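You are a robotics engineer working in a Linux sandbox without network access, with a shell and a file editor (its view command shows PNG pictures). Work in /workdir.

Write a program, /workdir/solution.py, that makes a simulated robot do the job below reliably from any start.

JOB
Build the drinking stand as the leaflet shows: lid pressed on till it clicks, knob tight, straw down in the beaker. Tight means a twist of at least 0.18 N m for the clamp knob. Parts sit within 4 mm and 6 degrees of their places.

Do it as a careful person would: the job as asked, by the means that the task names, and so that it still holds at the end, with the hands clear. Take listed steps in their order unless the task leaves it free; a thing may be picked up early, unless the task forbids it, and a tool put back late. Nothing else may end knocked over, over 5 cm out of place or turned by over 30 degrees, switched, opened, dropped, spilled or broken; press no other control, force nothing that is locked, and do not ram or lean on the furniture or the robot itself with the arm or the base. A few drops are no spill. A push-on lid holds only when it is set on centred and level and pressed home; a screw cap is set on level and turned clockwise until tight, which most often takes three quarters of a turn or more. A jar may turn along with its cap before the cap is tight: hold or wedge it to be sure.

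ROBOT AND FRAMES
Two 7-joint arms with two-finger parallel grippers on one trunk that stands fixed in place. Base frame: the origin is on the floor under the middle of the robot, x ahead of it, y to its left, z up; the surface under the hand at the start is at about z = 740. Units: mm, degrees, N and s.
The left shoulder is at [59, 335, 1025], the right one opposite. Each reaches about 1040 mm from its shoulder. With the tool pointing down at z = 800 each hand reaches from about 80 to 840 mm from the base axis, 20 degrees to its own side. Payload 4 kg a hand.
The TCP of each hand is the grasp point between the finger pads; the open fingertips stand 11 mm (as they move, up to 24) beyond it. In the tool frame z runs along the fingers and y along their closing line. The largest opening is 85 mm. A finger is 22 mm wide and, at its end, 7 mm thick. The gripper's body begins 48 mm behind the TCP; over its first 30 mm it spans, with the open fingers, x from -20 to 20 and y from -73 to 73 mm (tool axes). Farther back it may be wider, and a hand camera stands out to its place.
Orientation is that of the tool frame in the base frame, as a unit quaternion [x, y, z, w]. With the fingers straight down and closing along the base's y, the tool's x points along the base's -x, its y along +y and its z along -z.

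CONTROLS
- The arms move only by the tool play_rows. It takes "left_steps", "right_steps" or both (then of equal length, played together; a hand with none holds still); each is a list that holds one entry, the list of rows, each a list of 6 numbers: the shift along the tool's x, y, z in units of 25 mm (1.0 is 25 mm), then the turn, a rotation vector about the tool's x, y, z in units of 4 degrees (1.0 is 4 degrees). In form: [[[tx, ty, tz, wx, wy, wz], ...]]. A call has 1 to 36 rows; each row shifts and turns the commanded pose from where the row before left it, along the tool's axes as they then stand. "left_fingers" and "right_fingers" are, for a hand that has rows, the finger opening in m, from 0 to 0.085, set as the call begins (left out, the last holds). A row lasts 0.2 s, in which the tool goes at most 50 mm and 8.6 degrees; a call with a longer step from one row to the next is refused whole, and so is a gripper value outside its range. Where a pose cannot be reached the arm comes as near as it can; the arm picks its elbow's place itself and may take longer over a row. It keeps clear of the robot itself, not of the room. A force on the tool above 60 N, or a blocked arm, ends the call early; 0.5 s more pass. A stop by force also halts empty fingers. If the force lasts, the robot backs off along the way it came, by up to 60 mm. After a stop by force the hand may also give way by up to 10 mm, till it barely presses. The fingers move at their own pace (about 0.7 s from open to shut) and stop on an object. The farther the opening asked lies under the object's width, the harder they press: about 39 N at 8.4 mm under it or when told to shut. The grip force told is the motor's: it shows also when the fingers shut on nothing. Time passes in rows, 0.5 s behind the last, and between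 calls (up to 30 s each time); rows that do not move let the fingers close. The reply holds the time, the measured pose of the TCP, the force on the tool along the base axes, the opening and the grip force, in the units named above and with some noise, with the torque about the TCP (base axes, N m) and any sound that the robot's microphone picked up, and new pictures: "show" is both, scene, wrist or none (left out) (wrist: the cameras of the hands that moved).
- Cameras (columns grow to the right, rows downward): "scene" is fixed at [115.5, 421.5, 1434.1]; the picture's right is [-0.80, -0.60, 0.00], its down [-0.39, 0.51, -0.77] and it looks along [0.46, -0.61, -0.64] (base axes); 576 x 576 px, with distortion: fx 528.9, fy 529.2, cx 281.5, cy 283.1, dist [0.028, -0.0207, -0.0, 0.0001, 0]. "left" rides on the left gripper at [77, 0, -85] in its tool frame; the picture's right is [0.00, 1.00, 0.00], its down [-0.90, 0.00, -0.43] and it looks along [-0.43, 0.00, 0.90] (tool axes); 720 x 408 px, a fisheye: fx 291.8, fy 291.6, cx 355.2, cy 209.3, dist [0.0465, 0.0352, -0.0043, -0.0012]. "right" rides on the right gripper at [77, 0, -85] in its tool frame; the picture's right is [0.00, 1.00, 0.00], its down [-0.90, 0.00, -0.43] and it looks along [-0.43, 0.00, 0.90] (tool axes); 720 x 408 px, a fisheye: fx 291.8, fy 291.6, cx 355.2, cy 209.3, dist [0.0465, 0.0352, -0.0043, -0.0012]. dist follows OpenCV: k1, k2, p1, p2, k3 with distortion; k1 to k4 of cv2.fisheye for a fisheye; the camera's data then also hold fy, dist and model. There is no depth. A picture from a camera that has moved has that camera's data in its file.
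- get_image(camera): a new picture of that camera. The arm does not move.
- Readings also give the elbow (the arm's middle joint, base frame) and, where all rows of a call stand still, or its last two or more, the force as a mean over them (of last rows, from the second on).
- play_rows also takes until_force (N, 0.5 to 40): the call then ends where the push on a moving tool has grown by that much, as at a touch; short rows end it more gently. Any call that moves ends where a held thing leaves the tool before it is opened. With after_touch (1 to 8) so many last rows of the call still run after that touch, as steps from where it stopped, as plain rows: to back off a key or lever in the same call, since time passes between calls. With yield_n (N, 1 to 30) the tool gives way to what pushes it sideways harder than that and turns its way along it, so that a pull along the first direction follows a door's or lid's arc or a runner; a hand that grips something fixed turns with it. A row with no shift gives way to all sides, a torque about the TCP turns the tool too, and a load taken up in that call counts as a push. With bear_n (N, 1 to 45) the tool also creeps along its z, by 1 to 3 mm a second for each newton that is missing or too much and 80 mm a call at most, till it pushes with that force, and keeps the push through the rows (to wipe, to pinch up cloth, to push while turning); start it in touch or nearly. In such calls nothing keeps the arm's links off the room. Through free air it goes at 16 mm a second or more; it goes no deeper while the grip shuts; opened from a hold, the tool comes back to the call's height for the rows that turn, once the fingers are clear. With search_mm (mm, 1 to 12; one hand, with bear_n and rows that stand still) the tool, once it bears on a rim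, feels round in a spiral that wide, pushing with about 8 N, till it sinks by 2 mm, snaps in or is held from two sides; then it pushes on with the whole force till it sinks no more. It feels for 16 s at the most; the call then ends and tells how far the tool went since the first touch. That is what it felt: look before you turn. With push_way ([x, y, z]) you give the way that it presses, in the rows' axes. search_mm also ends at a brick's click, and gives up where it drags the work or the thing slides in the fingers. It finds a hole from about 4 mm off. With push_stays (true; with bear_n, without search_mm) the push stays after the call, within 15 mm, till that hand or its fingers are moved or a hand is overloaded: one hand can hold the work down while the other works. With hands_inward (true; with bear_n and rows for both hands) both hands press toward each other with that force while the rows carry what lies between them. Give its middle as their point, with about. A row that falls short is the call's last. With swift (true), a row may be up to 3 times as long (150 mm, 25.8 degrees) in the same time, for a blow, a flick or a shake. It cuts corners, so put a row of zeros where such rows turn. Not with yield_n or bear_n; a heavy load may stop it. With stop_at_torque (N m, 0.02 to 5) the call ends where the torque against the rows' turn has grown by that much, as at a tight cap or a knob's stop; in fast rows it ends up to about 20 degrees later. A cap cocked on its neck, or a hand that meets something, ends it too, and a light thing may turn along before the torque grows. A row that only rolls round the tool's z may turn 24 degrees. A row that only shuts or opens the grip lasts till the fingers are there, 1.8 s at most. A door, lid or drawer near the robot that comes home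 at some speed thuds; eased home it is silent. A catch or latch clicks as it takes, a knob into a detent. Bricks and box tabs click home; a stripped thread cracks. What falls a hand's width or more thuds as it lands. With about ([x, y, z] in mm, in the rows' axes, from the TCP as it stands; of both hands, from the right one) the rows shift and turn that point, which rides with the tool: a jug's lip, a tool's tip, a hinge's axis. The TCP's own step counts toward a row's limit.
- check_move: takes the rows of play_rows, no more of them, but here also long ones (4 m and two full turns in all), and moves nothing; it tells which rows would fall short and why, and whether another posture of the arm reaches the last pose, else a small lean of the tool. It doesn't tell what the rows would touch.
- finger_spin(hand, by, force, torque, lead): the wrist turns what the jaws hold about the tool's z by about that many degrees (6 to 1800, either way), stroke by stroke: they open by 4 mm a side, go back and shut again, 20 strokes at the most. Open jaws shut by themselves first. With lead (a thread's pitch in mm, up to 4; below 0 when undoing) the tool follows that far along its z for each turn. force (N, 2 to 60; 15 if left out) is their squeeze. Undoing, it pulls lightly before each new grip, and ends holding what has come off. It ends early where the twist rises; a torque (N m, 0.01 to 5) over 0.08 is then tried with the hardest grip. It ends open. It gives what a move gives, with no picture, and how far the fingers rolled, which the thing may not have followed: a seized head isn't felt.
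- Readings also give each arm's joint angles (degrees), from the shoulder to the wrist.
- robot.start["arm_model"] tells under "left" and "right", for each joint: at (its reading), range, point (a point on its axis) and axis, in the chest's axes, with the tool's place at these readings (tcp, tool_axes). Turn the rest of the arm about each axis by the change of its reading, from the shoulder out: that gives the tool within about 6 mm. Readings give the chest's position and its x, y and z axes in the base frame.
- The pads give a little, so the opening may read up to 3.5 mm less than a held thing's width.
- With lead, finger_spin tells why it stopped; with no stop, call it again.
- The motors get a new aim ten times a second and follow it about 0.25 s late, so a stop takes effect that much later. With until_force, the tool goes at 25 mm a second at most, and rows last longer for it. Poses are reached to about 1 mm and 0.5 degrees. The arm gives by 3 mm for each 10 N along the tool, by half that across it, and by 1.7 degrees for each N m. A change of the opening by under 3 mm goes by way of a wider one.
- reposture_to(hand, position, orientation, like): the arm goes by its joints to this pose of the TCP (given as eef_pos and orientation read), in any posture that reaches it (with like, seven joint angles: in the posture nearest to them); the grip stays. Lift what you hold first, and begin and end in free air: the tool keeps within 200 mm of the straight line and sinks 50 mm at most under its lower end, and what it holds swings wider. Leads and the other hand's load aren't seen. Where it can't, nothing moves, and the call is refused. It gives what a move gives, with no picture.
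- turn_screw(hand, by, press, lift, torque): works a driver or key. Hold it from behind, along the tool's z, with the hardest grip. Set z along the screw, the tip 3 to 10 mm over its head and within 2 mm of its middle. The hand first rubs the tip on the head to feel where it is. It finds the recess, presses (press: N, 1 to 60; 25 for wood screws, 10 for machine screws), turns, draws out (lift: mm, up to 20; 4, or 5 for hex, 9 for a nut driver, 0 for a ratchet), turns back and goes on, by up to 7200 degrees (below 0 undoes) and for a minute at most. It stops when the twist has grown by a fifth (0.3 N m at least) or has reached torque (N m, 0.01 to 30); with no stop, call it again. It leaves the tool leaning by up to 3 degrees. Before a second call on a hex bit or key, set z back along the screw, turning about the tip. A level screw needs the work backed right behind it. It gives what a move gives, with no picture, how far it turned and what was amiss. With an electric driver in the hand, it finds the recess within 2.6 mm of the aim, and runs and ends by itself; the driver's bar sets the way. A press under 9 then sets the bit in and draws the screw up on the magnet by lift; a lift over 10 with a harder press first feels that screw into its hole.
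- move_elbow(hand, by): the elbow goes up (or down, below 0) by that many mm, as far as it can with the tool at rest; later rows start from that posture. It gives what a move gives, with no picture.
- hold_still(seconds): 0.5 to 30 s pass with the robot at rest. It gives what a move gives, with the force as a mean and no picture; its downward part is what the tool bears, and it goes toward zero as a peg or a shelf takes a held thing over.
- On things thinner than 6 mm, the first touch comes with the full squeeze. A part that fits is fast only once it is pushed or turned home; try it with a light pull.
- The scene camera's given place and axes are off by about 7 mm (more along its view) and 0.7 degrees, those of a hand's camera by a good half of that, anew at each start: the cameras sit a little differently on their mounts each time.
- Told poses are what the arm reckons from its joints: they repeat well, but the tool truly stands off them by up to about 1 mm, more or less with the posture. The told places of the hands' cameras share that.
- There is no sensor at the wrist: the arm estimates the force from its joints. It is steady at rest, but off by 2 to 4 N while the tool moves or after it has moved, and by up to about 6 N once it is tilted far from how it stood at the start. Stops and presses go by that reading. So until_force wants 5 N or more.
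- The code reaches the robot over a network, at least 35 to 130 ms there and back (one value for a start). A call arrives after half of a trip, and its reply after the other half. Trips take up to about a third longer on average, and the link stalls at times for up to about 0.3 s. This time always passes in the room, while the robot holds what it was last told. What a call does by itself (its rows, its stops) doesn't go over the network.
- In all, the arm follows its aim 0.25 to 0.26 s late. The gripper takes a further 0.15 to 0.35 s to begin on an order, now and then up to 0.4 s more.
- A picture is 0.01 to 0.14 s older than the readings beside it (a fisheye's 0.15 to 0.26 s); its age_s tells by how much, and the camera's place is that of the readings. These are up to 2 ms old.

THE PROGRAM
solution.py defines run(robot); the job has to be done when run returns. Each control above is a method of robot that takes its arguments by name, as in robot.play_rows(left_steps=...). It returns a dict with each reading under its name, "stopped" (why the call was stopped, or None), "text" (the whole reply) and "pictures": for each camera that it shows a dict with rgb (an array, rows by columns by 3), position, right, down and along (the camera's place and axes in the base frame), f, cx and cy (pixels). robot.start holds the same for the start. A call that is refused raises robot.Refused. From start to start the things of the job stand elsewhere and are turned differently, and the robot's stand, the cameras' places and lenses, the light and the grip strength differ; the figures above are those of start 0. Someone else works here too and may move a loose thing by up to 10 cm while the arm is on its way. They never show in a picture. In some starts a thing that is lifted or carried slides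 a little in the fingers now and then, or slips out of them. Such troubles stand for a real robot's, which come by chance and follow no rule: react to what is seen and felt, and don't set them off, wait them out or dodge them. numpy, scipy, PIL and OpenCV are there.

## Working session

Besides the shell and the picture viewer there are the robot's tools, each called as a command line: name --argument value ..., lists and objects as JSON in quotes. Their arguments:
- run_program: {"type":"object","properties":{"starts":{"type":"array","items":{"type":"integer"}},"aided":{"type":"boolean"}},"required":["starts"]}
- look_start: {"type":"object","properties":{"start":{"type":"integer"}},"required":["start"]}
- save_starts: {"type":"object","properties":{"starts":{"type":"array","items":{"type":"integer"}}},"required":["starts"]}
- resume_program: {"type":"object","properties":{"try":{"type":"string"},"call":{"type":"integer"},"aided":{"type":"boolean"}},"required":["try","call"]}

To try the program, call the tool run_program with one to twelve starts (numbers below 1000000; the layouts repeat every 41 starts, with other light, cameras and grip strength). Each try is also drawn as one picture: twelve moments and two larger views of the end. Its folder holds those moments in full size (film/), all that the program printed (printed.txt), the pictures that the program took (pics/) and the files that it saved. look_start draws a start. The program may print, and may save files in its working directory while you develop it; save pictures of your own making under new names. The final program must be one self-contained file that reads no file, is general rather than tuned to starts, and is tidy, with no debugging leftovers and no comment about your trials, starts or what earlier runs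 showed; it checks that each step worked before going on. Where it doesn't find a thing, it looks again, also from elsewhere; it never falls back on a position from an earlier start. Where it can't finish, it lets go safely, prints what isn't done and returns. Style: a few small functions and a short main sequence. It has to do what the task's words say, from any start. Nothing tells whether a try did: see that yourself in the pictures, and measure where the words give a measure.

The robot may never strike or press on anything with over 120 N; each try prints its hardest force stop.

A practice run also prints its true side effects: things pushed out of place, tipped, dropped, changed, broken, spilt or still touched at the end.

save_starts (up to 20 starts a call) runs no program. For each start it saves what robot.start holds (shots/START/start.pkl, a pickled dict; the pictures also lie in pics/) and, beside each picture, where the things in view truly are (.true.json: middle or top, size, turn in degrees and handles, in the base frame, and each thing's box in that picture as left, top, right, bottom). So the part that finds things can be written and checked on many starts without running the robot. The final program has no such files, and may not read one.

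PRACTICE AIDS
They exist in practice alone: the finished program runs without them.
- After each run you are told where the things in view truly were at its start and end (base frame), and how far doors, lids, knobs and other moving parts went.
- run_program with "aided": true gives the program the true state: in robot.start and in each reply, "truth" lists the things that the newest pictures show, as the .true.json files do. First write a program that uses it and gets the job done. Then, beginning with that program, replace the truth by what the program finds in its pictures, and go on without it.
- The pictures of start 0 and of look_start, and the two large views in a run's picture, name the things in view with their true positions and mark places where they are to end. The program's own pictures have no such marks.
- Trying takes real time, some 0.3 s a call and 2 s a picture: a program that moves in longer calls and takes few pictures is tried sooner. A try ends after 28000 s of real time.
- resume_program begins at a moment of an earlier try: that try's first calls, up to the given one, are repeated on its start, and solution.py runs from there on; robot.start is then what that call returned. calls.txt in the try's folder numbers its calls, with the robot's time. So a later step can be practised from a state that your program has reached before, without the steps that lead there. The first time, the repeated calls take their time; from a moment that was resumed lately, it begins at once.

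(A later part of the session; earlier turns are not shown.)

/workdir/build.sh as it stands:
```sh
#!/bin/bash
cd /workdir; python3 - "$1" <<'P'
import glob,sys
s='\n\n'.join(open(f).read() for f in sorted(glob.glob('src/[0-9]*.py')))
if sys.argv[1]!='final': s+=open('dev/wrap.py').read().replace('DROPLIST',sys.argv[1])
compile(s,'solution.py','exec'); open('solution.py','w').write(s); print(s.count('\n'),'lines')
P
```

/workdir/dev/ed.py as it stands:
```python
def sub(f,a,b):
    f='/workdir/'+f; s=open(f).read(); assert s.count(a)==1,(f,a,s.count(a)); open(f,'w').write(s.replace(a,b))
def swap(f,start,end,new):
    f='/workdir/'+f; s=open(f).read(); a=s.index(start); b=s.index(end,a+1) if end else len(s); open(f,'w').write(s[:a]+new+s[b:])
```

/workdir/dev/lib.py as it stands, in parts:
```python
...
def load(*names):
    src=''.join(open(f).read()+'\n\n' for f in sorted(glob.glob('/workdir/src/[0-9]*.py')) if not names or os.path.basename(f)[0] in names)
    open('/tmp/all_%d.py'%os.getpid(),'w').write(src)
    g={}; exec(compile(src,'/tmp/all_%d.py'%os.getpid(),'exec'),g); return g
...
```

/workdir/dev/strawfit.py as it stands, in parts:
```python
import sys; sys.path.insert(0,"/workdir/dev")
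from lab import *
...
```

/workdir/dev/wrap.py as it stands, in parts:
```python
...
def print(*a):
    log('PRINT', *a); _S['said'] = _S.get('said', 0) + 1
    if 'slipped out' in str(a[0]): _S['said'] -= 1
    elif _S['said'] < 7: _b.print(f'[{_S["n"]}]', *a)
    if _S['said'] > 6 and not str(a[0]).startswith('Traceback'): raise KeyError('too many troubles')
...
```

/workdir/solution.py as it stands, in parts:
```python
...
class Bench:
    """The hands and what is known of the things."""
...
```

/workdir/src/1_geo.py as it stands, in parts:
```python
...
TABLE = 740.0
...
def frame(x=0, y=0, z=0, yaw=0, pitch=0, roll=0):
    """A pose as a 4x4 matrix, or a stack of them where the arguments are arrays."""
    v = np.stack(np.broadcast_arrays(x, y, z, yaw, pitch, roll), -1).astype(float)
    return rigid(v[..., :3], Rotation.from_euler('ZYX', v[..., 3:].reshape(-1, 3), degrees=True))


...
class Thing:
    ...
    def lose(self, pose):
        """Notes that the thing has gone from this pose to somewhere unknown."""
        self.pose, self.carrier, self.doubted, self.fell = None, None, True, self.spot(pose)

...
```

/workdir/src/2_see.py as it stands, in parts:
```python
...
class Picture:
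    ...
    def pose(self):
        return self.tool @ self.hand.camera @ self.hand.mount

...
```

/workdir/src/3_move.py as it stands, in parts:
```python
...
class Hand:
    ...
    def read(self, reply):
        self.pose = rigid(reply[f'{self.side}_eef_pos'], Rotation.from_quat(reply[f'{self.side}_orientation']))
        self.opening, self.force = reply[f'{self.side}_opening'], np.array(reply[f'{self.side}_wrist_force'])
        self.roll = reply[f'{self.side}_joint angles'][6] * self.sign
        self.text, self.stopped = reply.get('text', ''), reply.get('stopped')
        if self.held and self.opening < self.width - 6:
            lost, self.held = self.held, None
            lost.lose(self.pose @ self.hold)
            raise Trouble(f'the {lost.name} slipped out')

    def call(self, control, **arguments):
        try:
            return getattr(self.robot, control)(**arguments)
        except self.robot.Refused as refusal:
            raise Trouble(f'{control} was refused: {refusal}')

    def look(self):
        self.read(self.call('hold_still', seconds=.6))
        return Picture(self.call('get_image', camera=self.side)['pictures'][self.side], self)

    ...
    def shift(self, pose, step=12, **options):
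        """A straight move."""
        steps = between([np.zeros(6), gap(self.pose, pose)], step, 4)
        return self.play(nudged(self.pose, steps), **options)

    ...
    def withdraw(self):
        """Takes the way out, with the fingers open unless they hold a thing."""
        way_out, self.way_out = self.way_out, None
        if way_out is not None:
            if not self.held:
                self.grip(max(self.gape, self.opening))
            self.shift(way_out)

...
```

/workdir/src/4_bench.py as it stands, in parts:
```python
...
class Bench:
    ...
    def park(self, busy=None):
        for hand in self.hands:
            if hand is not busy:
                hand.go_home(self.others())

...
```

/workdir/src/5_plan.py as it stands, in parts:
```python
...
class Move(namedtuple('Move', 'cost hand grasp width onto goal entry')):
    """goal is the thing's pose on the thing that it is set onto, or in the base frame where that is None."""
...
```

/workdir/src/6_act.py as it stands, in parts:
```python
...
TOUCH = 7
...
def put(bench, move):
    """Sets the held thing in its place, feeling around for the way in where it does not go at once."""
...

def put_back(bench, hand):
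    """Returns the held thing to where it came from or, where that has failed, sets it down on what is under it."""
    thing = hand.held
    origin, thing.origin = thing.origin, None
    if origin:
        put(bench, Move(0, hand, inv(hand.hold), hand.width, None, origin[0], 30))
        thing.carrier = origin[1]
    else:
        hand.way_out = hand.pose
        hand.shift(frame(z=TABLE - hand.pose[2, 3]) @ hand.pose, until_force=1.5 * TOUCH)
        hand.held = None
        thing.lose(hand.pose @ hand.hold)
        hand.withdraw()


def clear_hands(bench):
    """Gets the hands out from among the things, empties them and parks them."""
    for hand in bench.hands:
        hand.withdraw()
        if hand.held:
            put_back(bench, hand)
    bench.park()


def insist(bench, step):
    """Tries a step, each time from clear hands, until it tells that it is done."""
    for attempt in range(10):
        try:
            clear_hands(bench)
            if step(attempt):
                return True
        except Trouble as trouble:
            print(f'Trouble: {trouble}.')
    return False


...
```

View /workdir/runs/026_start55/film.png

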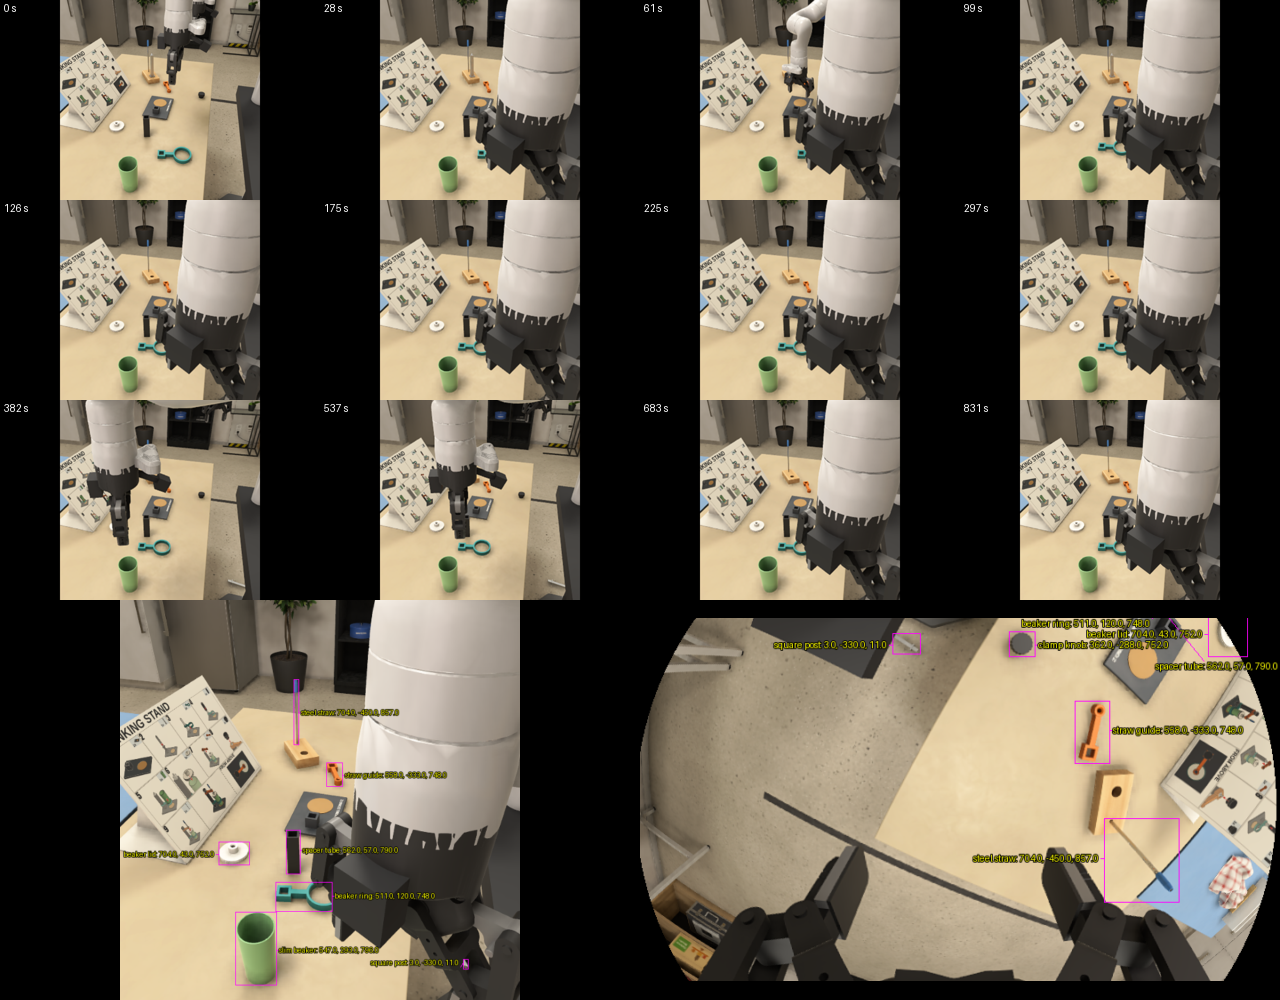

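```bash
cd /workdir && sed -n 64,75p runs/026_start55/calls.txt; ls runs/026_start55; grep "^\[72\]" runs/026_start55/log.txt; python3 - <<'P'
import pickle,numpy as np
np.set_printoptions(precision=1,suppress=True)
for r in pickle.load(open('/workdir/runs/026_start55/res.pkl','rb')):
    if 62<r[0]<75: print(r[0],r[1],r[2][:3,3],r[3][:3,3],r[4][:3,3],r[5:])
P
grep -B3 -A3 "slipped out" runs/02[0346]*/log.txt | grep -E "op |slipped" | cut -c1-210 | head -70
```

```text
64 110.8 s play_rows
65 111.9 s hold_still
66 112.0 s get_image
67 112.9 s play_rows
68 115.0 s play_rows
69 116.6 s play_rows
70 116.7 s check_move
71 118.4 s play_rows
72 126.3 s reposture_to
73 127.6 s reposture_to
74 127.6 s check_move
75 129.5 s play_rows
calls.txt
film
film.png
log.txt
pics
pics.pkl
printed.txt
res.pkl
solution.py
[72] reposture_to right [ 366.1 -466.4 1095.4] op 0.0 F [0.5, 0.6, -0.9] stopped (right hand): the held thing left the tool; the commanded pose is now the measured ['heard: thud, thud', 'stopped (right hand): the held thing left the tool; the commanded pose is now the measured one']
63 right [ 659.1 -384.   958. ] [ 657.8 -382.1  956.5] [ 657.2 -382.   956.4] (False, None, None)
64 right [ 657.2 -382.   956.4] [ 664.2 -391.4  892.5] [ 664.3 -391.6  892.2] (False, 10.5, None)
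67 right [ 664.3 -391.6  892.4] [ 664.2 -391.8  892.5] [ 664.2 -391.8  892.4] (False, None, None)
68 right [ 664.2 -391.8  892.4] [ 664.2 -391.8  892.4] [ 664.1 -391.8  892.5] (False, None, None)
71 right [ 664.3 -391.5  942.7] [ 585.7 -411.1 1080. ] [ 585.5 -412.  1080.3] (False, None, None)
runs/020_start1/log.txt-[130] play_rows right [354.5 -46.8 882.1] op 0.0 F [1.5, 0.0, 2.0] stopped in row 6 (right hand): the held thing left the tool; the commanded pose is now the []
runs/020_start1/log.txt:[130] PRINT Trouble: the ring slipped out.
runs/020_start1/log.txt-[133] reposture_to right [ 350.  -469.8 1099.7] op 0.0 F [0.2, -0.7, -0.3]  []
runs/020_start1/log.txt-[200] play_rows right [ 490.7   50.3 1047. ] op 0.0 F [0.4, -1.3, 0.2] stopped in row 10 (right hand): the held thing left the tool; the commanded pose is now th ['heard: thud']
runs/020_start1/log.txt:[200] PRINT Trouble: the spacer slipped out.
runs/020_start1/log.txt-[203] reposture_to right [ 349.7 -469.9 1099.9] op 0.0 F [0.5, -0.8, -0.6]  []
runs/020_start8/log.txt:[129] PRINT Trouble: the spacer slipped out.
runs/020_start8/log.txt-[131] play_rows left [571.9 100.7 882.4] op 0.0 F [0.4, -0.9, 0.6] stopped in row 1 (left hand): the held thing left the tool; the commanded pose is now the  []
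runs/020_start8/log.txt-[133] reposture_to left [ 350.   469.7 1100.2] op 0.0 F [-0.1, -0.6, -0.4]  []
runs/023_start10/log.txt-[211] play_rows left [ 405.4 -185.8  898.4] op 0.0 F [0.8, -0.9, -1.0] stopped in row 7 (left hand): the held thing left the tool; the commanded pose is now the  []
runs/023_start10/log.txt:[211] PRINT Trouble: the guide slipped out.
runs/023_start10/log.txt-[214] reposture_to left [ 349.7  469.9 1099.9] op 0.0 F [1.5, -0.3, -0.5]  []
runs/023_start10/log.txt-[471] play_rows right [ 582.7 -292.4  961.2] op 0.0 F [-0.1, 0.2, 0.4] stopped in row 5 (right hand): the held thing left the tool; the commanded pose is now the []
runs/023_start10/log.txt:[471] PRINT Trouble: the straw slipped out.
runs/023_start10/log.txt-[476] reposture_to right [ 349.7 -470.4 1099.7] op 32.9 F [0.7, 1.0, -1.2]  []
runs/023_start10/log.txt-[552] play_rows right [ 497.3 -322.3  963. ] op 0.0 F [-0.2, -0.2, 0.1] stopped in row 16 (right hand): the held thing left the tool; the commanded pose is now th []
runs/023_start10/log.txt:[552] PRINT Trouble: the straw slipped out.
runs/023_start10/log.txt-[555] reposture_to right [ 349.8 -470.3 1100.4] op 0.0 F [1.3, -0.4, -1.1]  []
runs/023_start17/log.txt-[127] play_rows left [507.6 -16.  999.3] op 0.0 F [-1.2, -2.5, 0.1] stopped in row 7 (left hand): the held thing left the tool; the commanded pose is now the  []
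runs/023_start17/log.txt:[127] PRINT Trouble: the spacer slipped out.
runs/023_start17/log.txt-[130] reposture_to left [ 349.9  469.8 1099.8] op 0.0 F [-0.7, -2.3, -2.0]  []
runs/024_start10/log.txt:[181] PRINT Trouble: the lid slipped out.
runs/024_start10/log.txt-[183] play_rows left [446.8 254.2 831.2] op 0.0 F [0.1, -1.6, -0.5] stopped in row 1 (left hand): the held thing left the tool; the commanded pose is now the  []
runs/024_start10/log.txt-[185] reposture_to left [ 350.1  469.9 1100.1] op 0.0 F [1.0, -2.2, -2.9]  []
runs/024_start43/log.txt-[185] play_rows right [ 438.7 -107.4  925.5] op 0.0 F [-1.0, -1.8, 0.2] stopped in row 15 (right hand): the held thing left the tool; the commanded pose is now th ['heard: thud']
runs/024_start43/log.txt:[185] PRINT Trouble: the lid slipped out.
runs/024_start43/log.txt-[188] reposture_to right [ 349.9 -470.1 1100.1] op 0.0 F [-1.4, -0.6, -0.8]  []
runs/026_start52/log.txt:[99] PRINT Trouble: the ring slipped out.
runs/026_start52/log.txt-[101] play_rows right [ 356.2 -146.5  817.5] op 0.0 F [0.8, 1.3, -0.6] stopped in row 1 (right hand): the held thing left the tool; the commanded pose is now the []
runs/026_start52/log.txt-[103] reposture_to right [ 350.2 -470.3 1100.1] op 0.0 F [2.2, 1.6, 0.2]  []
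runs/026_start55/log.txt:[69] PRINT Trouble: the post slipped out.
runs/026_start55/log.txt-[72] reposture_to right [ 366.1 -466.4 1095.4] op 0.0 F [0.5, 0.6, -0.9] stopped (right hand): the held thing left the tool; the commanded pose is now the measured ['heard: thud, thud',
runs/026_start55/log.txt-[73] reposture_to right [ 349.7 -469.6 1100.2] op 0.0 F [-0.2, 0.2, -0.2]  []
runs/026_start56/log.txt-[141] play_rows right [560.3  21.4 989.2] op 0.0 F [-0.5, 0.1, 0.2] stopped in row 13 (right hand): the held thing left the tool; the commanded pose is now th ['heard: thud']
runs/026_start56/log.txt:[141] PRINT Trouble: the ring slipped out.
runs/026_start56/log.txt-[144] reposture_to right [ 350.1 -470.3 1099.5] op 0.0 F [-0.4, 0.7, 0.4]  []
runs/026_start60/log.txt:[139] PRINT Trouble: the ring slipped out.
runs/026_start60/log.txt-[141] play_rows right [387.6  60.7 819. ] op 0.0 F [-1.1, -1.7, 0.9] stopped in row 1 (right hand): the held thing left the tool; the commanded pose is now the []
runs/026_start60/log.txt-[142] play_rows right [ 385.3   61.3 1053.5] op 0.0 F [-0.9, -1.9, -1.4]  ['right hand out of reach, approached as far as the arm can: row 21 (row 21: joint 6 at its end (1 is at the sh
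```

```bash
cd /workdir && dev/L 026_start60 84 146 "find (leaf|block|base|spacer|beaker|lid|guide|knob|straw)|reposture" 190 | head -40; echo; dev/L 026_start60 290 360 "reposture| at " 150 | grep -E "guide|post"; echo;  dev/L 026_start56 290 375 "reposture| at " 150 | grep -E "guide|post"
```

```text
[84] see base 1.14/0.76 1.13/0.75 0.71/0.32 1.14/0.75 n317 ERR [ 0. 0.2 -0. ] yaw 0.1 
[84] seated post True 1.36/0.74 n164 ERR [-0.3 0.2 0.2] yaw 0.1 rel [ 0.2 -0.2 -0. -0. 0. 0. ]
[88] PLAN ring right cost 47 onto post take [ 456.6 91.4 772.2 -171. -20. -0. ] put [ 559.8 -127.3 816.2 -269.9 -20. 0. ]
[91] at right [ 477. 95. 832. -171. -20. 1.] J [ 31. 68. -34. 39. 19. 93. -42.] tw -44
[92] see ring 1.48/0.77 n334 ERR [-0.1 -0.2 -0. ] yaw -0.1 
[94] play_rows right [458.9 91.9 780.4] op 34.3 F [-2.3, -0.3, 0.5] TOUCH []
[94] PRINT Trouble: the hand met something at the ring.
[102] at left [ 512. 392. 1069. 27. -0. -0.] J [-48. 46. -89. 76. 46. 99. 122.] tw -135
[106] at left [ 501. 149. 1068. 103. 0. 0.] J [-11. 35. -63. 72. 31. 90. 30.] tw -30
[110] at left [ 585. 302. 1050. 195. -0. 0.] J [-17. 36. -40. 64. 22. 88. -33.] tw 39
[117] at right [ 536. -389. 1063. -16. -0. -0.] J [-44. 49. -89. 72. 50. 101. 132.] tw 147
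[121] at right [ 458. -121. 1065. -116. -0. 0.] J [ -8. 30. -62. 78. 27. 87. 13.] tw 10
[125] at right [ 657. -379. 1054. -209. -0. -0.] J [-15. 46. -32. 41. 22. 98. -34.] tw -38
[126] find ring None [351.2 55.5 740. ] [0. 0. 1.] 0.21/0.21 0.24/0.13 1.44/0.72 0.74/0.38 0.52/0.21 n1137
[128] PLAN ring right cost 31 onto post take [ 387.7 60.8 767.8 -171.7 -30. 0. ] put [ 559.6 -126.4 811.8 -270. -30. 0. ]
[131] at right [ 422. 65. 824. -172. -30. 0.] J [ 27. 68. -36. 50. 14. 93. -44.] tw -47
[132] see ring 1.45/0.75 n328 ERR [-0.4 0.4 -0. ] yaw 0.0 
[135] at right [ 386. 61. 768. -172. -30. -0.] J [ 26. 68. -37. 61. 15. 81. -46.] tw -53
[136] see ring 1.30/0.66 n304 ERR [-0.5 0.3 -0. ] yaw -0.0 
[139] PRINT Trouble: the ring slipped out.
[141] play_rows right [387.6 60.7 819. ] op 0.0 F [-1.1, -1.7, 0.9] stopped in row 1 (right hand): the held thing left the tool; the commanded pose is now the []
[142] play_rows right [ 385.3 61.3 1053.5] op 0.0 F [-0.9, -1.9, -1.4] ['right hand out of reach, approached as far as the arm can: row 21 (row 21: joint 6 at its end (1 is at the shoulder);
[142] PRINT Trouble: the right arm stopped short.
[146] at left [ 504. 334. 1060. 39. 0. 0.] J [-42. 42. -85. 80. 42. 94. 105.] tw -115

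[303] PLAN guide right cost 18 onto post take [ 695. -457.1 767.7 -191.5 0. 0. ] put [ 560.9 -122.7 927.7 -270.6 0. -0. ]
[307] see guide 1.49/0.79 n255 ERR [-0. 0.4 -0. ] yaw -0.1 
[311] see guide 1.41/0.76 n245 ERR [ 0. 0.5 -0. ] yaw 0.1 
[318] see guide held 1.25/0.64 1.25/0.64 1.31/0.69 1.31/0.69 1.31/0.69 n140 ERR [ 0.4 -0.2 1. ] yaw 0.5 slid 0.9
[318] see post 0.00/0.00 n0 ERR [ 0.6 -0.4 0.2] yaw -0.5 
[321] see guide held 1.24/0.63 1.25/0.64 1.29/0.68 1.29/0.69 1.29/0.69 n140 ERR [ 0.5 -0.3 1.3] yaw 0.5 slid 0.1
[321] see post 0.00/0.00 n0 ERR [ 0.7 -0.1 0.2] yaw -0.5 
[323] lower guide 14.6
[326] see guide held 1.24/0.62 1.22/0.62 1.29/0.68 1.29/0.68 1.29/0.68 n140 ERR [ 0.2 -0.2 1.2] yaw 0.4 slid 0.1
[326] see post 0.00/0.00 n0 ERR [0.3 0. 0.2] yaw -0.5 
[328] lower guide 14.7
[331] see guide held 1.24/0.63 1.25/0.64 1.30/0.69 1.30/0.69 1.30/0.69 n140 ERR [0.4 0.3 1. ] yaw 0.5 slid 0.1
[331] see post 0.00/0.00 n0 ERR [ 0.2 -0. 0.2] yaw -0.5 
[333] lower guide 1.6
[337] seated guide True 1.48/0.74 n237 ERR [0. 0.1 1. ] yaw -0.2 tilt3 rel [-0.2 0. 0. 0. 0. -0.1]
[341] PLAN knob right cost 1 onto post take [ 377.9 -226.8 772.5 -114.1 0. -0. ] put [ 560.3 -90.1 954.5 -120.6 -0. 0. ]
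[356] see post 1.23/0.68 n83 ERR [-0.3 -0.2 0.2] yaw -0.5 
[359] see post 1.08/0.68 n59 ERR [ 0.2 -0.1 0.2] yaw -0.4 

[302] PLAN guide right cost 17 onto post take [353.8 148.5 767.7 -95.3 0. -0. ] put [ 561. 28. 927.7 -269.7 0. -0. ]
[306] see guide 1.42/0.73 n254 ERR [-0.7 0.1 -0. ] yaw -0.1 
[310] see guide 1.34/0.68 n244 ERR [-0.5 -0. -0. ] yaw -0.1 
[317] see guide held 1.01/0.41 1.01/0.41 1.11/0.53 1.11/0.53 1.18/0.61 n139 ERR [ 0.1 0.4 -0.7] yaw 0.2 slid 3.6
[317] see post 0.00/0.00 n0 ERR [0.7 1.9 0.2] yaw -0.5 
[320] see guide held 0.95/0.38 1.17/0.59 1.17/0.60 1.10/0.51 1.17/0.60 n139 ERR [-0.4 1.2 -0.9] yaw -0.3 slid 0.1
[320] see post 0.00/0.00 n0 ERR [0.5 1.9 0.2] yaw -0.5 
[322] lower guide 13.4
[325] see guide held 0.98/0.39 1.18/0.60 1.17/0.60 1.09/0.52 1.17/0.60 n139 ERR [-0.7 0.7 -0.3] yaw 0.3 slid 0.3
[325] see post 0.00/0.00 n0 ERR [0.5 1.6 0.2] yaw -0.4 
[327] lower guide 13.6
[330] see guide held 0.96/0.39 1.16/0.60 1.17/0.60 1.10/0.51 1.17/0.60 n139 ERR [-0.3 0.4 -1. ] yaw -0.2 slid 0.1
[330] see post 0.00/0.00 n0 ERR [0.4 1.9 0.2] yaw -0.4 
[332] lower guide 13.2
[335] see guide held 1.01/0.41 1.18/0.60 1.18/0.60 1.09/0.51 1.17/0.60 n139 ERR [-1. 0.6 -0.3] yaw 0.6 slid 0.5
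[335] see post 0.00/0.00 n0 ERR [0.1 1.8 0.2] yaw -0.4 
[337] lower guide 13.3
[340] see guide held 0.98/0.39 1.17/0.59 1.17/0.59 1.09/0.51 1.17/0.60 n139 ERR [-0.5 0.9 -0. ] yaw -0.1 slid 0.5
[340] see post 0.00/0.00 n0 ERR [0.7 1.8 0.2] yaw 0.5 
[342] lower guide -0.3
[346] seated guide True 1.41/0.73 n237 ERR [0.1 1. 1. ] yaw 0.5 tilt3 rel [-0.6 -0.2 0. 0. 0. 0.4]
[350] PLAN knob right cost 9 onto post take [ 513.3 -413.1 772.5 -157.7 -0. 0. ] put [ 560.4 61.5 954.5 -119.4 -0. 0. ]
[365] see post 1.03/0.50 n71 ERR [-0.1 2. 0.2] yaw 0.8 
[368] see post 1.06/0.62 n43 ERR [-0.4 1.3 0.2] yaw 0.7 
```

```bash
cd /workdir && python3 - <<'P'
import sys; sys.path.insert(0,'/workdir/dev')
from ed import *
f='src/3_move.py'
sub(f,'''        self.roll = reply[f'{self.side}_joint angles'][6] * self.sign
''','''        self.squeeze, self.roll = reply[f'{self.side}_grip_force'], reply[f'{self.side}_joint angles'][6] * self.sign
''')
sub(f,'''    def look(self):
        self.read(self.call('hold_still', seconds=.6))
''','''    def settle(self):
        self.read(self.call('hold_still', seconds=.6))

    def look(self):
        self.settle()
''')
f='src/6_act.py'
swap(f,'def put_back(','def insist(','''def put_back(bench, hand):
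    """Returns the held thing to where it came from."""
    thing = hand.held
    (pose, carrier), thing.origin = thing.origin, None
    put(bench, Move(0, hand, inv(hand.hold), hand.width, None, pose, 30))
    thing.carrier = carrier


def let_go(hand):
    """Opens the fingers; what they still hold, if only by a thin end, is first set down on whatever is under it."""
    hand.settle()
    hand.way_out = hand.pose
    if hand.opening > 2:
        hand.shift(frame(z=TABLE - hand.pose[2, 3]) @ hand.pose, until_force=1.5 * TOUCH)
    if hand.held:
        hand.held.lose(hand.pose @ hand.hold)
    hand.held = None
    hand.withdraw()


def clear_hands(bench):
    """Gets the hands out from among the things, empties them and parks them."""
    for hand in bench.hands:
        hand.withdraw()
        if hand.held and hand.held.origin:
            put_back(bench, hand)
        elif hand.held or hand.squeeze > 10:
            let_go(hand)
    bench.park()


''')
P
grep -n "grip_force" start0/*.json runs/026_start55/printed.txt 2>/dev/null | head -3; sed -n 60,70p runs/026_start55/calls.txt; ./build.sh
```

```text
60 105.5 s play_rows
61 106.7 s hold_still
62 106.8 s get_image
63 107.6 s play_rows
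64 110.8 s play_rows
65 111.9 s hold_still
66 112.0 s get_image
67 112.9 s play_rows
68 115.0 s play_rows
69 116.6 s play_rows
70 116.7 s check_move
1305 lines
```

run_program --starts '[55,84,85,86,87,88,89,90,91,92]' --aided true

```text
start 55: the program ran to its end; ended at 832 s after 399 calls; force stops 0; side effects: none; picture: runs/027_start55/film.png
truly, at the start (base frame, mm): square post middle [665.0, -393.0, 831.0], turned -55.0 degrees; beaker ring middle [429.0, 138.0, 748.0], turned -168.0 degrees; spacer tube middle [562.0, 57.0, 790.0], turned -75.0 degrees; slim beaker middle [547.0, 293.0, 796.0], turned 72.0 degrees; straw guide middle [558.0, -333.0, 748.0], turned 115.0 degrees; steel straw middle [704.0, -450.0, 857.0], turned -55.0 degrees; beaker lid middle [704.0, 43.0, 752.0], turned 39.0 degrees; clamp knob middle [362.0, -288.0, 752.0], turned -4.0 degrees; stand base middle [560.0, -140.0, 759.0], turned -90.0 degrees; parts block middle [683.0, -418.0, 755.0], turned -55.0 degrees
truly, at the end (base frame, mm): square post middle [560.0, -90.0, 839.0], turned 90.0 degrees; beaker ring middle [561.0, -139.0, 792.0], turned -90.0 degrees; spacer tube middle [561.0, -90.0, 850.0], turned 0.0 degrees; slim beaker middle [559.0, -169.0, 808.0], turned 41.0 degrees; straw guide middle [560.0, -127.0, 908.0], turned -90.0 degrees; steel straw middle [559.0, -169.0, 868.0], turned -30.0 degrees; beaker lid middle [559.0, -169.0, 870.0], turned 24.0 degrees; clamp knob middle [560.0, -90.0, 928.0], turned -52.0 degrees
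[162] Trouble: the ring has slid too far in the fingers.
po-2.2 ri0.4 ri-0.0 sp-0.1 be-1.0 li0.9 gu-0.2 kn-0.1 st0.1 | cpu 60

start 84: the program ran to its end; ended at 676 s after 317 calls; force stops 0; side effects: none; picture: runs/027_start84/film.png
truly, at the start (base frame, mm): square post middle [584.0, -366.0, 831.0], turned -60.0 degrees; beaker ring middle [362.0, 50.0, 748.0], turned -21.0 degrees; spacer tube middle [540.0, 14.0, 790.0], turned -88.0 degrees; slim beaker middle [396.0, 291.0, 796.0], turned -158.0 degrees; straw guide middle [338.0, -205.0, 748.0], turned -50.0 degrees; steel straw middle [617.0, -426.0, 857.0], turned -60.0 degrees; beaker lid middle [374.0, 191.0, 752.0], turned -106.0 degrees; clamp knob middle [352.0, -589.0, 752.0], turned -35.0 degrees; parts block middle [599.0, -392.0, 755.0], turned -60.0 degrees; stand base middle [510.0, -140.0, 759.0], turned -90.0 degrees
truly, at the end (base frame, mm): square post middle [510.0, -90.0, 839.0], turned 89.0 degrees; beaker ring middle [510.0, -139.0, 792.0], turned -90.0 degrees; spacer tube middle [510.0, -90.0, 850.0], turned -91.0 degrees; slim beaker middle [509.0, -169.0, 808.0], turned -164.0 degrees; straw guide middle [510.0, -127.0, 908.0], turned -91.0 degrees; steel straw middle [509.0, -168.0, 868.0], turned 0.0 degrees; beaker lid middle [509.0, -169.0, 870.0], turned -134.0 degrees; clamp knob middle [510.0, -90.0, 928.0], turned -3.0 degrees; parts block middle [599.0, -392.0, 755.0], turned -60.0 degrees
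[178] Trouble: the lid is not where it was.
po-0.2 ri-0.6 sp-0.9 be-1.3 li0.1 gu-0.4 kn0.0 st0.2 | cpu 44

start 85: the program ran to its end; ended at 661 s after 310 calls; force stops 0; side effects: none; picture: runs/027_start85/film.png
truly, at the start (base frame, mm): square post middle [519.0, -320.0, 831.0], turned -67.0 degrees; beaker ring middle [369.0, 9.0, 748.0], turned -127.0 degrees; spacer tube middle [470.0, 57.0, 790.0], turned -108.0 degrees; slim beaker middle [331.0, 142.0, 796.0], turned -114.0 degrees; straw guide middle [363.0, -158.0, 748.0], turned 21.0 degrees; steel straw middle [544.0, -382.0, 857.0], turned -67.0 degrees; beaker lid middle [601.0, 102.0, 752.0], turned -92.0 degrees; clamp knob middle [384.0, -592.0, 752.0], turned 67.0 degrees; parts block middle [530.0, -347.0, 755.0], turned -67.0 degrees; stand base middle [510.0, -140.0, 759.0], turned -90.0 degrees; leaflet middle [783.0, -191.0, 873.0], turned -89.0 degrees
truly, at the end (base frame, mm): square post middle [510.0, -90.0, 839.0], turned -90.0 degrees; beaker ring middle [510.0, -139.0, 792.0], turned -90.0 degrees; spacer tube middle [510.0, -90.0, 850.0], turned -90.0 degrees; slim beaker middle [509.0, -168.0, 808.0], turned -139.0 degrees; straw guide middle [510.0, -127.0, 908.0], turned -90.0 degrees; steel straw middle [510.0, -168.0, 868.0], turned -30.0 degrees; beaker lid middle [509.0, -168.0, 870.0], turned -91.0 degrees; clamp knob middle [510.0, -90.0, 928.0], turned 95.0 degrees; parts block middle [530.0, -347.0, 755.0], turned -67.0 degrees; tomato pizza slice middle [420.0, 720.0, 763.0], turned -87.0 degrees; serving board middle [470.0, 720.0, 746.0], turned -90.0 degrees
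po0.2 ri-0.2 sp-1.0 be-1.3 li1.2 gu-0.6 kn-1.6 st-0.6 | cpu 41

start 86: the program ran to its end; ended at 952 s after 462 calls; force stops 0; side effects: none; picture: runs/027_start86/film.png
truly, at the start (base frame, mm): square post middle [684.0, -369.0, 831.0], turned -113.0 degrees; beaker ring middle [613.0, 107.0, 748.0], turned -153.0 degrees; spacer tube middle [592.0, -73.0, 790.0], turned -91.0 degrees; slim beaker middle [753.0, 142.0, 796.0], turned 144.0 degrees; straw guide middle [468.0, -318.0, 748.0], turned -180.0 degrees; steel straw middle [656.0, -431.0, 857.0], turned -113.0 degrees; beaker lid middle [488.0, -25.0, 752.0], turned -151.0 degrees; clamp knob middle [406.0, -554.0, 752.0], turned 174.0 degrees; parts block middle [672.0, -396.0, 755.0], turned -113.0 degrees; stand base middle [610.0, -190.0, 759.0], turned -90.0 degrees
truly, at the end (base frame, mm): square post middle [610.0, -140.0, 839.0], turned 0.0 degrees; beaker ring middle [610.0, -189.0, 792.0], turned -90.0 degrees; spacer tube middle [610.0, -140.0, 850.0], turned -180.0 degrees; slim beaker middle [608.0, -219.0, 808.0], turned 139.0 degrees; straw guide middle [610.0, -177.0, 908.0], turned -90.0 degrees; steel straw middle [609.0, -218.0, 868.0], turned -122.0 degrees; beaker lid middle [608.0, -219.0, 870.0], turned 167.0 degrees; clamp knob middle [610.0, -140.0, 928.0], turned 173.0 degrees; tomato pizza slice middle [520.0, 670.0, 763.0], turned -87.0 degrees
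po-1.8 ri-1.3 ri-0.4 sp0.4 be0.0 li1.8 gu-0.0 kn0.3 st1.8 | cpu 94

start 87: the program ran to its end; ended at 717 s after 338 calls; force stops 0; side effects: none; picture: runs/027_start87/film.png
truly, at the start (base frame, mm): square post middle [645.0, -197.0, 831.0], turned -115.0 degrees; beaker ring middle [419.0, 144.0, 748.0], turned 11.0 degrees; spacer tube middle [536.0, 126.0, 790.0], turned -105.0 degrees; slim beaker middle [594.0, 333.0, 796.0], turned -131.0 degrees; straw guide middle [392.0, -341.0, 748.0], turned 32.0 degrees; steel straw middle [616.0, -258.0, 857.0], turned -115.0 degrees; beaker lid middle [482.0, 262.0, 752.0], turned -125.0 degrees; clamp knob middle [419.0, -196.0, 752.0], turned 25.0 degrees; parts block middle [633.0, -224.0, 755.0], turned -115.0 degrees; stand base middle [560.0, -40.0, 759.0], turned -90.0 degrees; leaflet middle [818.0, 141.0, 873.0], turned -108.0 degrees
truly, at the end (base frame, mm): square post middle [560.0, 10.0, 839.0], turned -90.0 degrees; beaker ring middle [560.0, -39.0, 792.0], turned -90.0 degrees; spacer tube middle [560.0, 10.0, 850.0], turned -90.0 degrees; slim beaker middle [559.0, -69.0, 808.0], turned -162.0 degrees; straw guide middle [560.0, -27.0, 908.0], turned -90.0 degrees; steel straw middle [559.0, -69.0, 869.0], turned -122.0 degrees; beaker lid middle [559.0, -69.0, 870.0], turned -136.0 degrees; clamp knob middle [560.0, 10.0, 928.0], turned -12.0 degrees
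po-0.8 ri-6.7 ri-0.3 sp0.7 be-1.0 li1.5 gu-0.2 kn-0.3 st1.2 | cpu 48

start 88: the program ran to its end; ended at 700 s after 340 calls; force stops 0; side effects: none; picture: runs/027_start88/film.png
truly, at the start (base frame, mm): square post middle [615.0, -280.0, 831.0], turned -61.0 degrees; beaker ring middle [707.0, 167.0, 748.0], turned 29.0 degrees; spacer tube middle [549.0, 68.0, 790.0], turned -125.0 degrees; slim beaker middle [675.0, -14.0, 796.0], turned 118.0 degrees; straw guide middle [418.0, -229.0, 748.0], turned -4.0 degrees; steel straw middle [647.0, -340.0, 857.0], turned -61.0 degrees; beaker lid middle [396.0, 333.0, 752.0], turned -81.0 degrees; clamp knob middle [397.0, -330.0, 752.0], turned 58.0 degrees; parts block middle [629.0, -306.0, 755.0], turned -61.0 degrees; stand base middle [560.0, -90.0, 759.0], turned -90.0 degrees; leaflet middle [864.0, -134.0, 873.0], turned -84.0 degrees
truly, at the end (base frame, mm): square post middle [560.0, -40.0, 839.0], turned -90.0 degrees; beaker ring middle [561.0, -89.0, 792.0], turned -89.0 degrees; spacer tube middle [560.0, -40.0, 850.0], turned -89.0 degrees; slim beaker middle [560.0, -119.0, 808.0], turned 111.0 degrees; straw guide middle [560.0, -77.0, 908.0], turned -90.0 degrees; steel straw middle [559.0, -119.0, 868.0], turned -29.0 degrees; beaker lid middle [560.0, -119.0, 870.0], turned -68.0 degrees; clamp knob middle [560.0, -40.0, 928.0], turned 53.0 degrees
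po-0.1 ri-0.6 ri-0.2 sp-0.1 be-0.6 li1.2 gu0.0 kn-0.2 st-0.0 | cpu 46

start 89: the program ran to its end; ended at 821 s after 383 calls; force stops 0; side effects: none; picture: runs/027_start89/film.png
truly, at the start (base frame, mm): square post middle [698.0, -343.0, 831.0], turned -85.0 degrees; beaker ring middle [530.0, 62.0, 748.0], turned 89.0 degrees; spacer tube middle [630.0, 52.0, 790.0], turned -106.0 degrees; slim beaker middle [499.0, 207.0, 796.0], turned -39.0 degrees; straw guide middle [554.0, -406.0, 748.0], turned 54.0 degrees; steel straw middle [703.0, -411.0, 857.0], turned -85.0 degrees; beaker lid middle [741.0, 160.0, 752.0], turned 27.0 degrees; clamp knob middle [601.0, -492.0, 752.0], turned 95.0 degrees; stand base middle [660.0, -190.0, 759.0], turned -90.0 degrees; parts block middle [700.0, -373.0, 755.0], turned -85.0 degrees
truly, at the end (base frame, mm): square post middle [660.0, -140.0, 839.0], turned -179.0 degrees; beaker ring middle [662.0, -189.0, 792.0], turned -88.0 degrees; spacer tube middle [660.0, -140.0, 850.0], turned -178.0 degrees; slim beaker middle [661.0, -219.0, 808.0], turned -94.0 degrees; straw guide middle [661.0, -177.0, 908.0], turned -89.0 degrees; steel straw middle [661.0, -219.0, 868.0], turned -90.0 degrees; beaker lid middle [661.0, -219.0, 870.0], turned 11.0 degrees; clamp knob middle [660.0, -140.0, 928.0], turned 93.0 degrees; tomato pizza slice middle [570.0, 670.0, 763.0], turned -87.0 degrees
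po21.4 po23.2 po0.5 ri0.1 sp0.8 be0.4 li5.2 gu0.0 kn0.1 st1.2 | cpu 54

start 90: the program ran to its end; ended at 644 s after 303 calls; force stops 0; side effects: none; picture: runs/027_start90/film.png
truly, at the start (base frame, mm): square post middle [709.0, -265.0, 831.0], turned -113.0 degrees; beaker ring middle [401.0, 78.0, 748.0], turned 75.0 degrees; spacer tube middle [571.0, 99.0, 790.0], turned -62.0 degrees; slim beaker middle [607.0, 225.0, 796.0], turned 175.0 degrees; straw guide middle [568.0, -255.0, 748.0], turned -145.0 degrees; steel straw middle [681.0, -327.0, 857.0], turned -113.0 degrees; beaker lid middle [450.0, 309.0, 752.0], turned -163.0 degrees; clamp knob middle [386.0, -295.0, 752.0], turned -154.0 degrees; parts block middle [697.0, -292.0, 755.0], turned -113.0 degrees; stand base middle [560.0, -40.0, 759.0], turned -90.0 degrees
truly, at the end (base frame, mm): square post middle [560.0, 10.0, 839.0], turned -89.0 degrees; beaker ring middle [561.0, -39.0, 792.0], turned -89.0 degrees; spacer tube middle [560.0, 10.0, 850.0], turned -89.0 degrees; slim beaker middle [559.0, -68.0, 808.0], turned 169.0 degrees; straw guide middle [561.0, -27.0, 908.0], turned -89.0 degrees; steel straw middle [560.0, -69.0, 869.0], turned -122.0 degrees; beaker lid middle [559.0, -68.0, 870.0], turned -174.0 degrees; clamp knob middle [560.0, 10.0, 928.0], turned -173.0 degrees
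po-0.2 ri0.1 sp0.1 be-0.6 li0.4 gu0.3 kn0.3 st-0.2 | cpu 42

start 91: the program ran to its end; ended at 731 s after 337 calls; force stops 0; side effects: none; picture: runs/027_start91/film.png
truly, at the start (base frame, mm): square post middle [679.0, -376.0, 831.0], turned -91.0 degrees; beaker ring middle [523.0, 39.0, 748.0], turned 66.0 degrees; spacer tube middle [721.0, -34.0, 790.0], turned -59.0 degrees; slim beaker middle [647.0, -20.0, 796.0], turned 24.0 degrees; straw guide middle [504.0, -269.0, 748.0], turned -179.0 degrees; steel straw middle [677.0, -444.0, 857.0], turned -91.0 degrees; beaker lid middle [505.0, 184.0, 752.0], turned -18.0 degrees; clamp knob middle [667.0, -599.0, 752.0], turned -116.0 degrees; parts block middle [679.0, -406.0, 755.0], turned -91.0 degrees; stand base middle [660.0, -190.0, 759.0], turned -90.0 degrees; leaflet middle [910.0, -264.0, 873.0], turned -101.0 degrees
truly, at the end (base frame, mm): square post middle [660.0, -140.0, 839.0], turned -179.0 degrees; beaker ring middle [662.0, -189.0, 792.0], turned -88.0 degrees; spacer tube middle [660.0, -140.0, 850.0], turned -88.0 degrees; slim beaker middle [661.0, -217.0, 808.0], turned 34.0 degrees; straw guide middle [661.0, -177.0, 908.0], turned -89.0 degrees; steel straw middle [661.0, -217.0, 869.0], turned -88.0 degrees; beaker lid middle [661.0, -217.0, 870.0], turned -68.0 degrees; clamp knob middle [660.0, -140.0, 928.0], turned -110.0 degrees; tomato pizza slice middle [570.0, 670.0, 763.0], turned -87.0 degrees
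po1.7 ri-0.3 sp-0.8 be-1.3 li1.5 gu-0.3 kn-0.5 st0.2 | cpu 44

start 92: the program ran to its end; ended at 653 s after 307 calls; force stops 0; side effects: none; picture: runs/027_start92/film.png
truly, at the start (base frame, mm): square post middle [575.0, -237.0, 831.0], turned -88.0 degrees; beaker ring middle [359.0, 135.0, 748.0], turned -28.0 degrees; spacer tube middle [551.0, 181.0, 790.0], turned -55.0 degrees; slim beaker middle [500.0, 108.0, 796.0], turned 123.0 degrees; straw guide middle [340.0, -270.0, 748.0], turned -100.0 degrees; steel straw middle [577.0, -305.0, 857.0], turned -88.0 degrees; beaker lid middle [447.0, 254.0, 752.0], turned 25.0 degrees; clamp knob middle [501.0, -240.0, 752.0], turned -175.0 degrees; parts block middle [577.0, -267.0, 755.0], turned -88.0 degrees; stand base middle [510.0, -40.0, 759.0], turned -90.0 degrees; leaflet middle [765.0, -52.0, 873.0], turned -93.0 degrees
truly, at the end (base frame, mm): square post middle [510.0, 10.0, 839.0], turned -90.0 degrees; beaker ring middle [510.0, -39.0, 792.0], turned -90.0 degrees; spacer tube middle [510.0, 10.0, 850.0], turned 0.0 degrees; slim beaker middle [509.0, -68.0, 808.0], turned 116.0 degrees; straw guide middle [510.0, -27.0, 908.0], turned -90.0 degrees; steel straw middle [509.0, -69.0, 869.0], turned -60.0 degrees; beaker lid middle [509.0, -68.0, 870.0], turned 22.0 degrees; clamp knob middle [510.0, 10.0, 928.0], turned -147.0 degrees
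po1.7 ri-0.0 sp0.2 be-0.4 li1.1 gu0.1 kn-0.6 st-0.1 | cpu 42
```

```bash
cd /workdir; dev/L 027_start55 56 112 "find (leaf|block|base|spacer|beaker|lid|guide|knob|ring|straw)|reposture| at " 190 | head -20; echo; grep -h -A2 "slipped" runs/027*/log.txt | cut -c1-200; echo; dev/L 027_start89 55 110 "reposture" 170 | grep -E "post|base| at " | head -40
```

```text
[58] PLAN post right cost 5 onto base take [ 664.1 -392.4 892.5 -235. 10. -0. ] put [559.8 -91.9 900.5 -90.1 10. -0. ]
[62] see post 1.11/0.76 n163 ERR [ 0.6 -0. 0.2] yaw -0.1 
[62] see block 1.45/0.86 n115 ERR [ 0. 0.7 -0.1] yaw 0.1 
[66] see post 0.82/0.66 n163 ERR [ 0.4 -0.2 0.2] yaw -0.3 
[66] see block 1.30/0.79 n109 ERR [-0.3 0.5 -0.1] yaw 0.2 
[73] see post held 0.63/0.41 0.63/0.41 0.66/0.43 0.66/0.43 0.63/0.41 n128 ERR [-0. -0.8 -2.8] yaw -0.3 tilt1 slid 28.1
[73] see base 1.13/0.77 0.55/0.13 0.74/0.29 0.71/0.27 n227 ERR [-0.3 -0.4 -0. ] yaw 0.1 
[76] see post held 0.86/0.40 1.23/0.77 1.24/0.77 0.86/0.40 0.86/0.41 n128 ERR [-0.2 -1.2 -2.7] yaw 0.1 slid 0.1
[76] see base 1.18/0.80 0.69/0.28 0.74/0.28 n235 ERR [-0.2 -0.7 -0. ] yaw 0.1 
[78] play_rows right [560.1 -91.7 926.7] op 15.9 F [0.8, 0.9, 1.7] TOUCH []
[78] lower post -2.2
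[82] see base 1.18/0.87 1.18/0.86 1.19/0.87 n307 ERR [-0.5 -0.4 -0. ] yaw 0.2 
[82] seated post True 1.29/0.77 n163 ERR [-0.6 -0.2 0.2] yaw 0.1 rel [ 0.1 0.1 -0. 0. 0. -0. ]
[86] PLAN ring right cost 32 onto post take [441.6 141.1 767.8 12. -30. 0. ] put [ 559.5 -127.1 811.8 -269.9 -30. 0. ]
[90] see ring 1.56/0.84 n328 ERR [ 0. -0.1 -0. ] yaw 0.3 
[94] see ring 1.31/0.71 n303 ERR [-0.2 -0.4 -0. ] yaw 0.3 
[99] play_rows right [455.9 -14.4 930.9] op 0.0 F [-0.7, 0.0, 0.1] stopped in row 29 (right hand): the held thing left the tool; the commanded pose is now th ['heard: thud']
[99] PRINT Trouble: the ring slipped out.

[99] PRINT Trouble: the ring slipped out.
[100]   at right [ 456.  -14.  931. -157.  -10.   -0.] J [ 19.  44. -36.  71.  20.  81. -30.] tw -37
[105] reposture_to right [ 350.2 -470.1 1100.1] op 34.0 F [0.7, 1.6, 0.0]  []
--
[73] PRINT Trouble: the post slipped out.
[74]   at right [ 611. -139.  957. -180.    0.    0.] J [  0.  48. -44.  62.  32.  81. -39.] tw -40
[79] reposture_to right [ 350.  -470.  1099.9] op 38.0 F [-1.2, -0.5, -1.1]  []
--
[224] PRINT Trouble: the spacer slipped out.
[225]   at right [ 582. -122. 1052. -193.   20.    1.] J [  8.  28. -36.  77.  34.  70. -61.] tw -68
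[228] reposture_to right [ 350.2 -469.7 1100.2] op 46.0 F [1.3, -1.2, -1.2]  []
--
[113] PRINT Trouble: the ring slipped out.
[114]   at right [ 595. -123.  986. -249.  -18.   -0.] J [ -1.  44. -29.  60.   1.  80. -89.] tw -100
[119] reposture_to right [ 350.5 -470.5 1100. ] op 34.0 F [0.2, 0.9, -0.6]  []

[57] at left [501. 207. 920. 20. -0. -0.] J [-25. 53. -80. 94. 54. 80. 98.] tw -113
[62] PLAN post right cost 5 onto base take [ 698.5 -344.7 892.7 -85.6 0. 0. ] put [ 661.8 -141.1 900.7 -180.1 -0. 0. ]
[65] at right [ 699. -345. 957. -86. 0. -0.] J [-18. 60. -60. 42. 48. 94. 76.] tw 81
[66] see post 1.39/0.70 n164 ERR [ 0.3 -2.3 0.2] yaw -0.1 
[69] at right [ 698. -345. 892. -85. -0. -0.] J [-20. 64. -60. 51. 51. 86. 73.] tw 79
[70] see post 1.41/0.75 n164 ERR [ 0.2 -1.6 0.2] yaw 0.1 
[76] at right [ 663. -141. 956. -180. 0. 0.] J [ 4. 55. -43. 46. 34. 88. -33.] tw -33
[77] see post held 1.20/0.59 1.20/0.59 1.28/0.65 1.28/0.65 1.27/0.66 n139 ERR [ 0.9 -0.8 -0.1] yaw -0.5 slid 3.4
[77] see base 1.37/0.87 n373 ERR [ 1.3 -1.3 -0. ] yaw -0.3 
[79] at right [ 662. -141. 941. -180. -0. 0.] J [ 3. 56. -44. 48. 35. 87. -34.] tw -33
[80] see post held 1.20/0.60 1.29/0.67 1.28/0.67 1.29/0.67 1.32/0.70 n139 ERR [ 0.5 -0.8 0.3] yaw -0.8 tilt1 slid 0.2
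[80] see base 1.38/0.88 n371 ERR [ 0.8 -1. -0. ] yaw -0.3 
[82] lower post 21.4
[84] at right [ 662. -141. 942. -180. -1. 0.] J [ 3. 56. -44. 47. 35. 88. -33.] tw -33
[85] see post held 1.17/0.58 1.26/0.65 1.26/0.66 1.22/0.62 1.31/0.70 n139 ERR [ 0.9 -0.8 0.1] yaw -0.6 tilt1 slid 0.1
[85] see base 1.37/0.85 n368 ERR [ 1.7 -1.1 -0. ] yaw -0.2 
[87] lower post 23.2
[89] at right [ 662. -137. 940. -180. 0. 0.] J [ 4. 56. -43. 47. 34. 86. -33.] tw -33
[90] see post held 1.18/0.58 1.29/0.68 1.29/0.69 1.29/0.68 1.31/0.70 n139 ERR [ 0.2 -0.6 -0.4] yaw -1.0 slid 0.3
[90] see base 1.38/0.87 n374 ERR [ 1. -1. -0.] yaw -0.3 
[92] lower post 0.5
[95] at right [ 662. -140. 970. -180. -0. 0.] J [ 5. 54. -41. 44. 32. 90. -31.] tw -32
[96] see base 1.36/0.88 n345 ERR [ 0.8 -1.1 -0. ] yaw -0.3 
[96] seated post True 1.48/0.75 n164 ERR [ 0.7 -1.4 0.2] yaw -0.3 rel [ 0.5 -0.3 -0. 0. -0. -0. ]
[100] PLAN ring right cost 68 onto post take [531.5 50.5 772.2 -91.1 -20. -0. ] put [ 660.5 -178.9 816.2 -270.3 -20. 0. ]
[103] at right [532. 73. 833. -91. -20. -0.] J [ 38. 72. -41. 33. 48. 100. 30.] tw 31
[107] at right [531. 50. 773. -91. -20. 0.] J [ 33. 73. -42. 45. 50. 91. 25.] tw 28
```

```bash
cd /workdir && ./build.sh && cat >> solution.py <<'P'

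_run2 = run
def run(robot):
    for side in ('left', 'right'):
        robot.start.setdefault('pictures', {})[side] = robot.get_image(camera=side)['pictures'][side]
    b = Bench(robot); b.hands[1].gape = 38
    _b.print(b.hands[1].opening, b.hands[1].squeeze)
    try: clear_hands(b)
    except Trouble as e: _b.print(e)
    _b.print(open('log.txt').read()[:1500])
P
```

```text
1305 lines
```

resume_program --try "026_start55" --call 69 --aided true

```text
start 55: the program ran to its end; ended at 133 s after 9 calls; force stops 0; side effects: none; picture: runs/028_start55/film.png
truly, at the start (base frame, mm): square post middle [665.0, -393.0, 831.0], turned -55.0 degrees; beaker ring middle [429.0, 138.0, 748.0], turned -168.0 degrees; spacer tube middle [562.0, 57.0, 790.0], turned -75.0 degrees; slim beaker middle [547.0, 293.0, 796.0], turned 72.0 degrees; straw guide middle [558.0, -333.0, 748.0], turned 115.0 degrees; steel straw middle [704.0, -450.0, 857.0], turned -55.0 degrees; beaker lid middle [704.0, 43.0, 752.0], turned 39.0 degrees; clamp knob middle [362.0, -288.0, 752.0], turned -4.0 degrees; stand base middle [560.0, -140.0, 759.0], turned -90.0 degrees; parts block middle [683.0, -418.0, 755.0], turned -55.0 degrees
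truly, at the end (base frame, mm): square post middle [665.0, -393.0, 831.0], turned -59.0 degrees; beaker ring middle [511.0, 120.0, 748.0], turned -168.0 degrees; spacer tube middle [562.0, 57.0, 790.0], turned -75.0 degrees; slim beaker middle [547.0, 293.0, 796.0], turned 72.0 degrees; straw guide middle [558.0, -333.0, 748.0], turned 115.0 degrees; steel straw middle [703.0, -450.0, 857.0], turned -55.0 degrees; beaker lid middle [704.0, 43.0, 752.0], turned 39.0 degrees; clamp knob middle [362.0, -288.0, 752.0], turned -4.0 degrees; tomato pizza slice middle [470.0, 720.0, 763.0], turned -87.0 degrees
5.6 42.3
[1]   at right [ 664. -392.  943. -235.   10.   -0.] J [-15.  43. -26.  67.  28.  70. -68.] tw -75
[2] play_rows right [ 664.7 -392.5  938.9] op 5.6 F [-0.6, -0.3, 0.2] stopped in row 2 (right hand): the force on the tool changed by as much as was asked; the  []
[7] reposture_to right [ 350.  -470.  1099.7] op 38.0 F [1.1, 0.3, 0.6]  []
```

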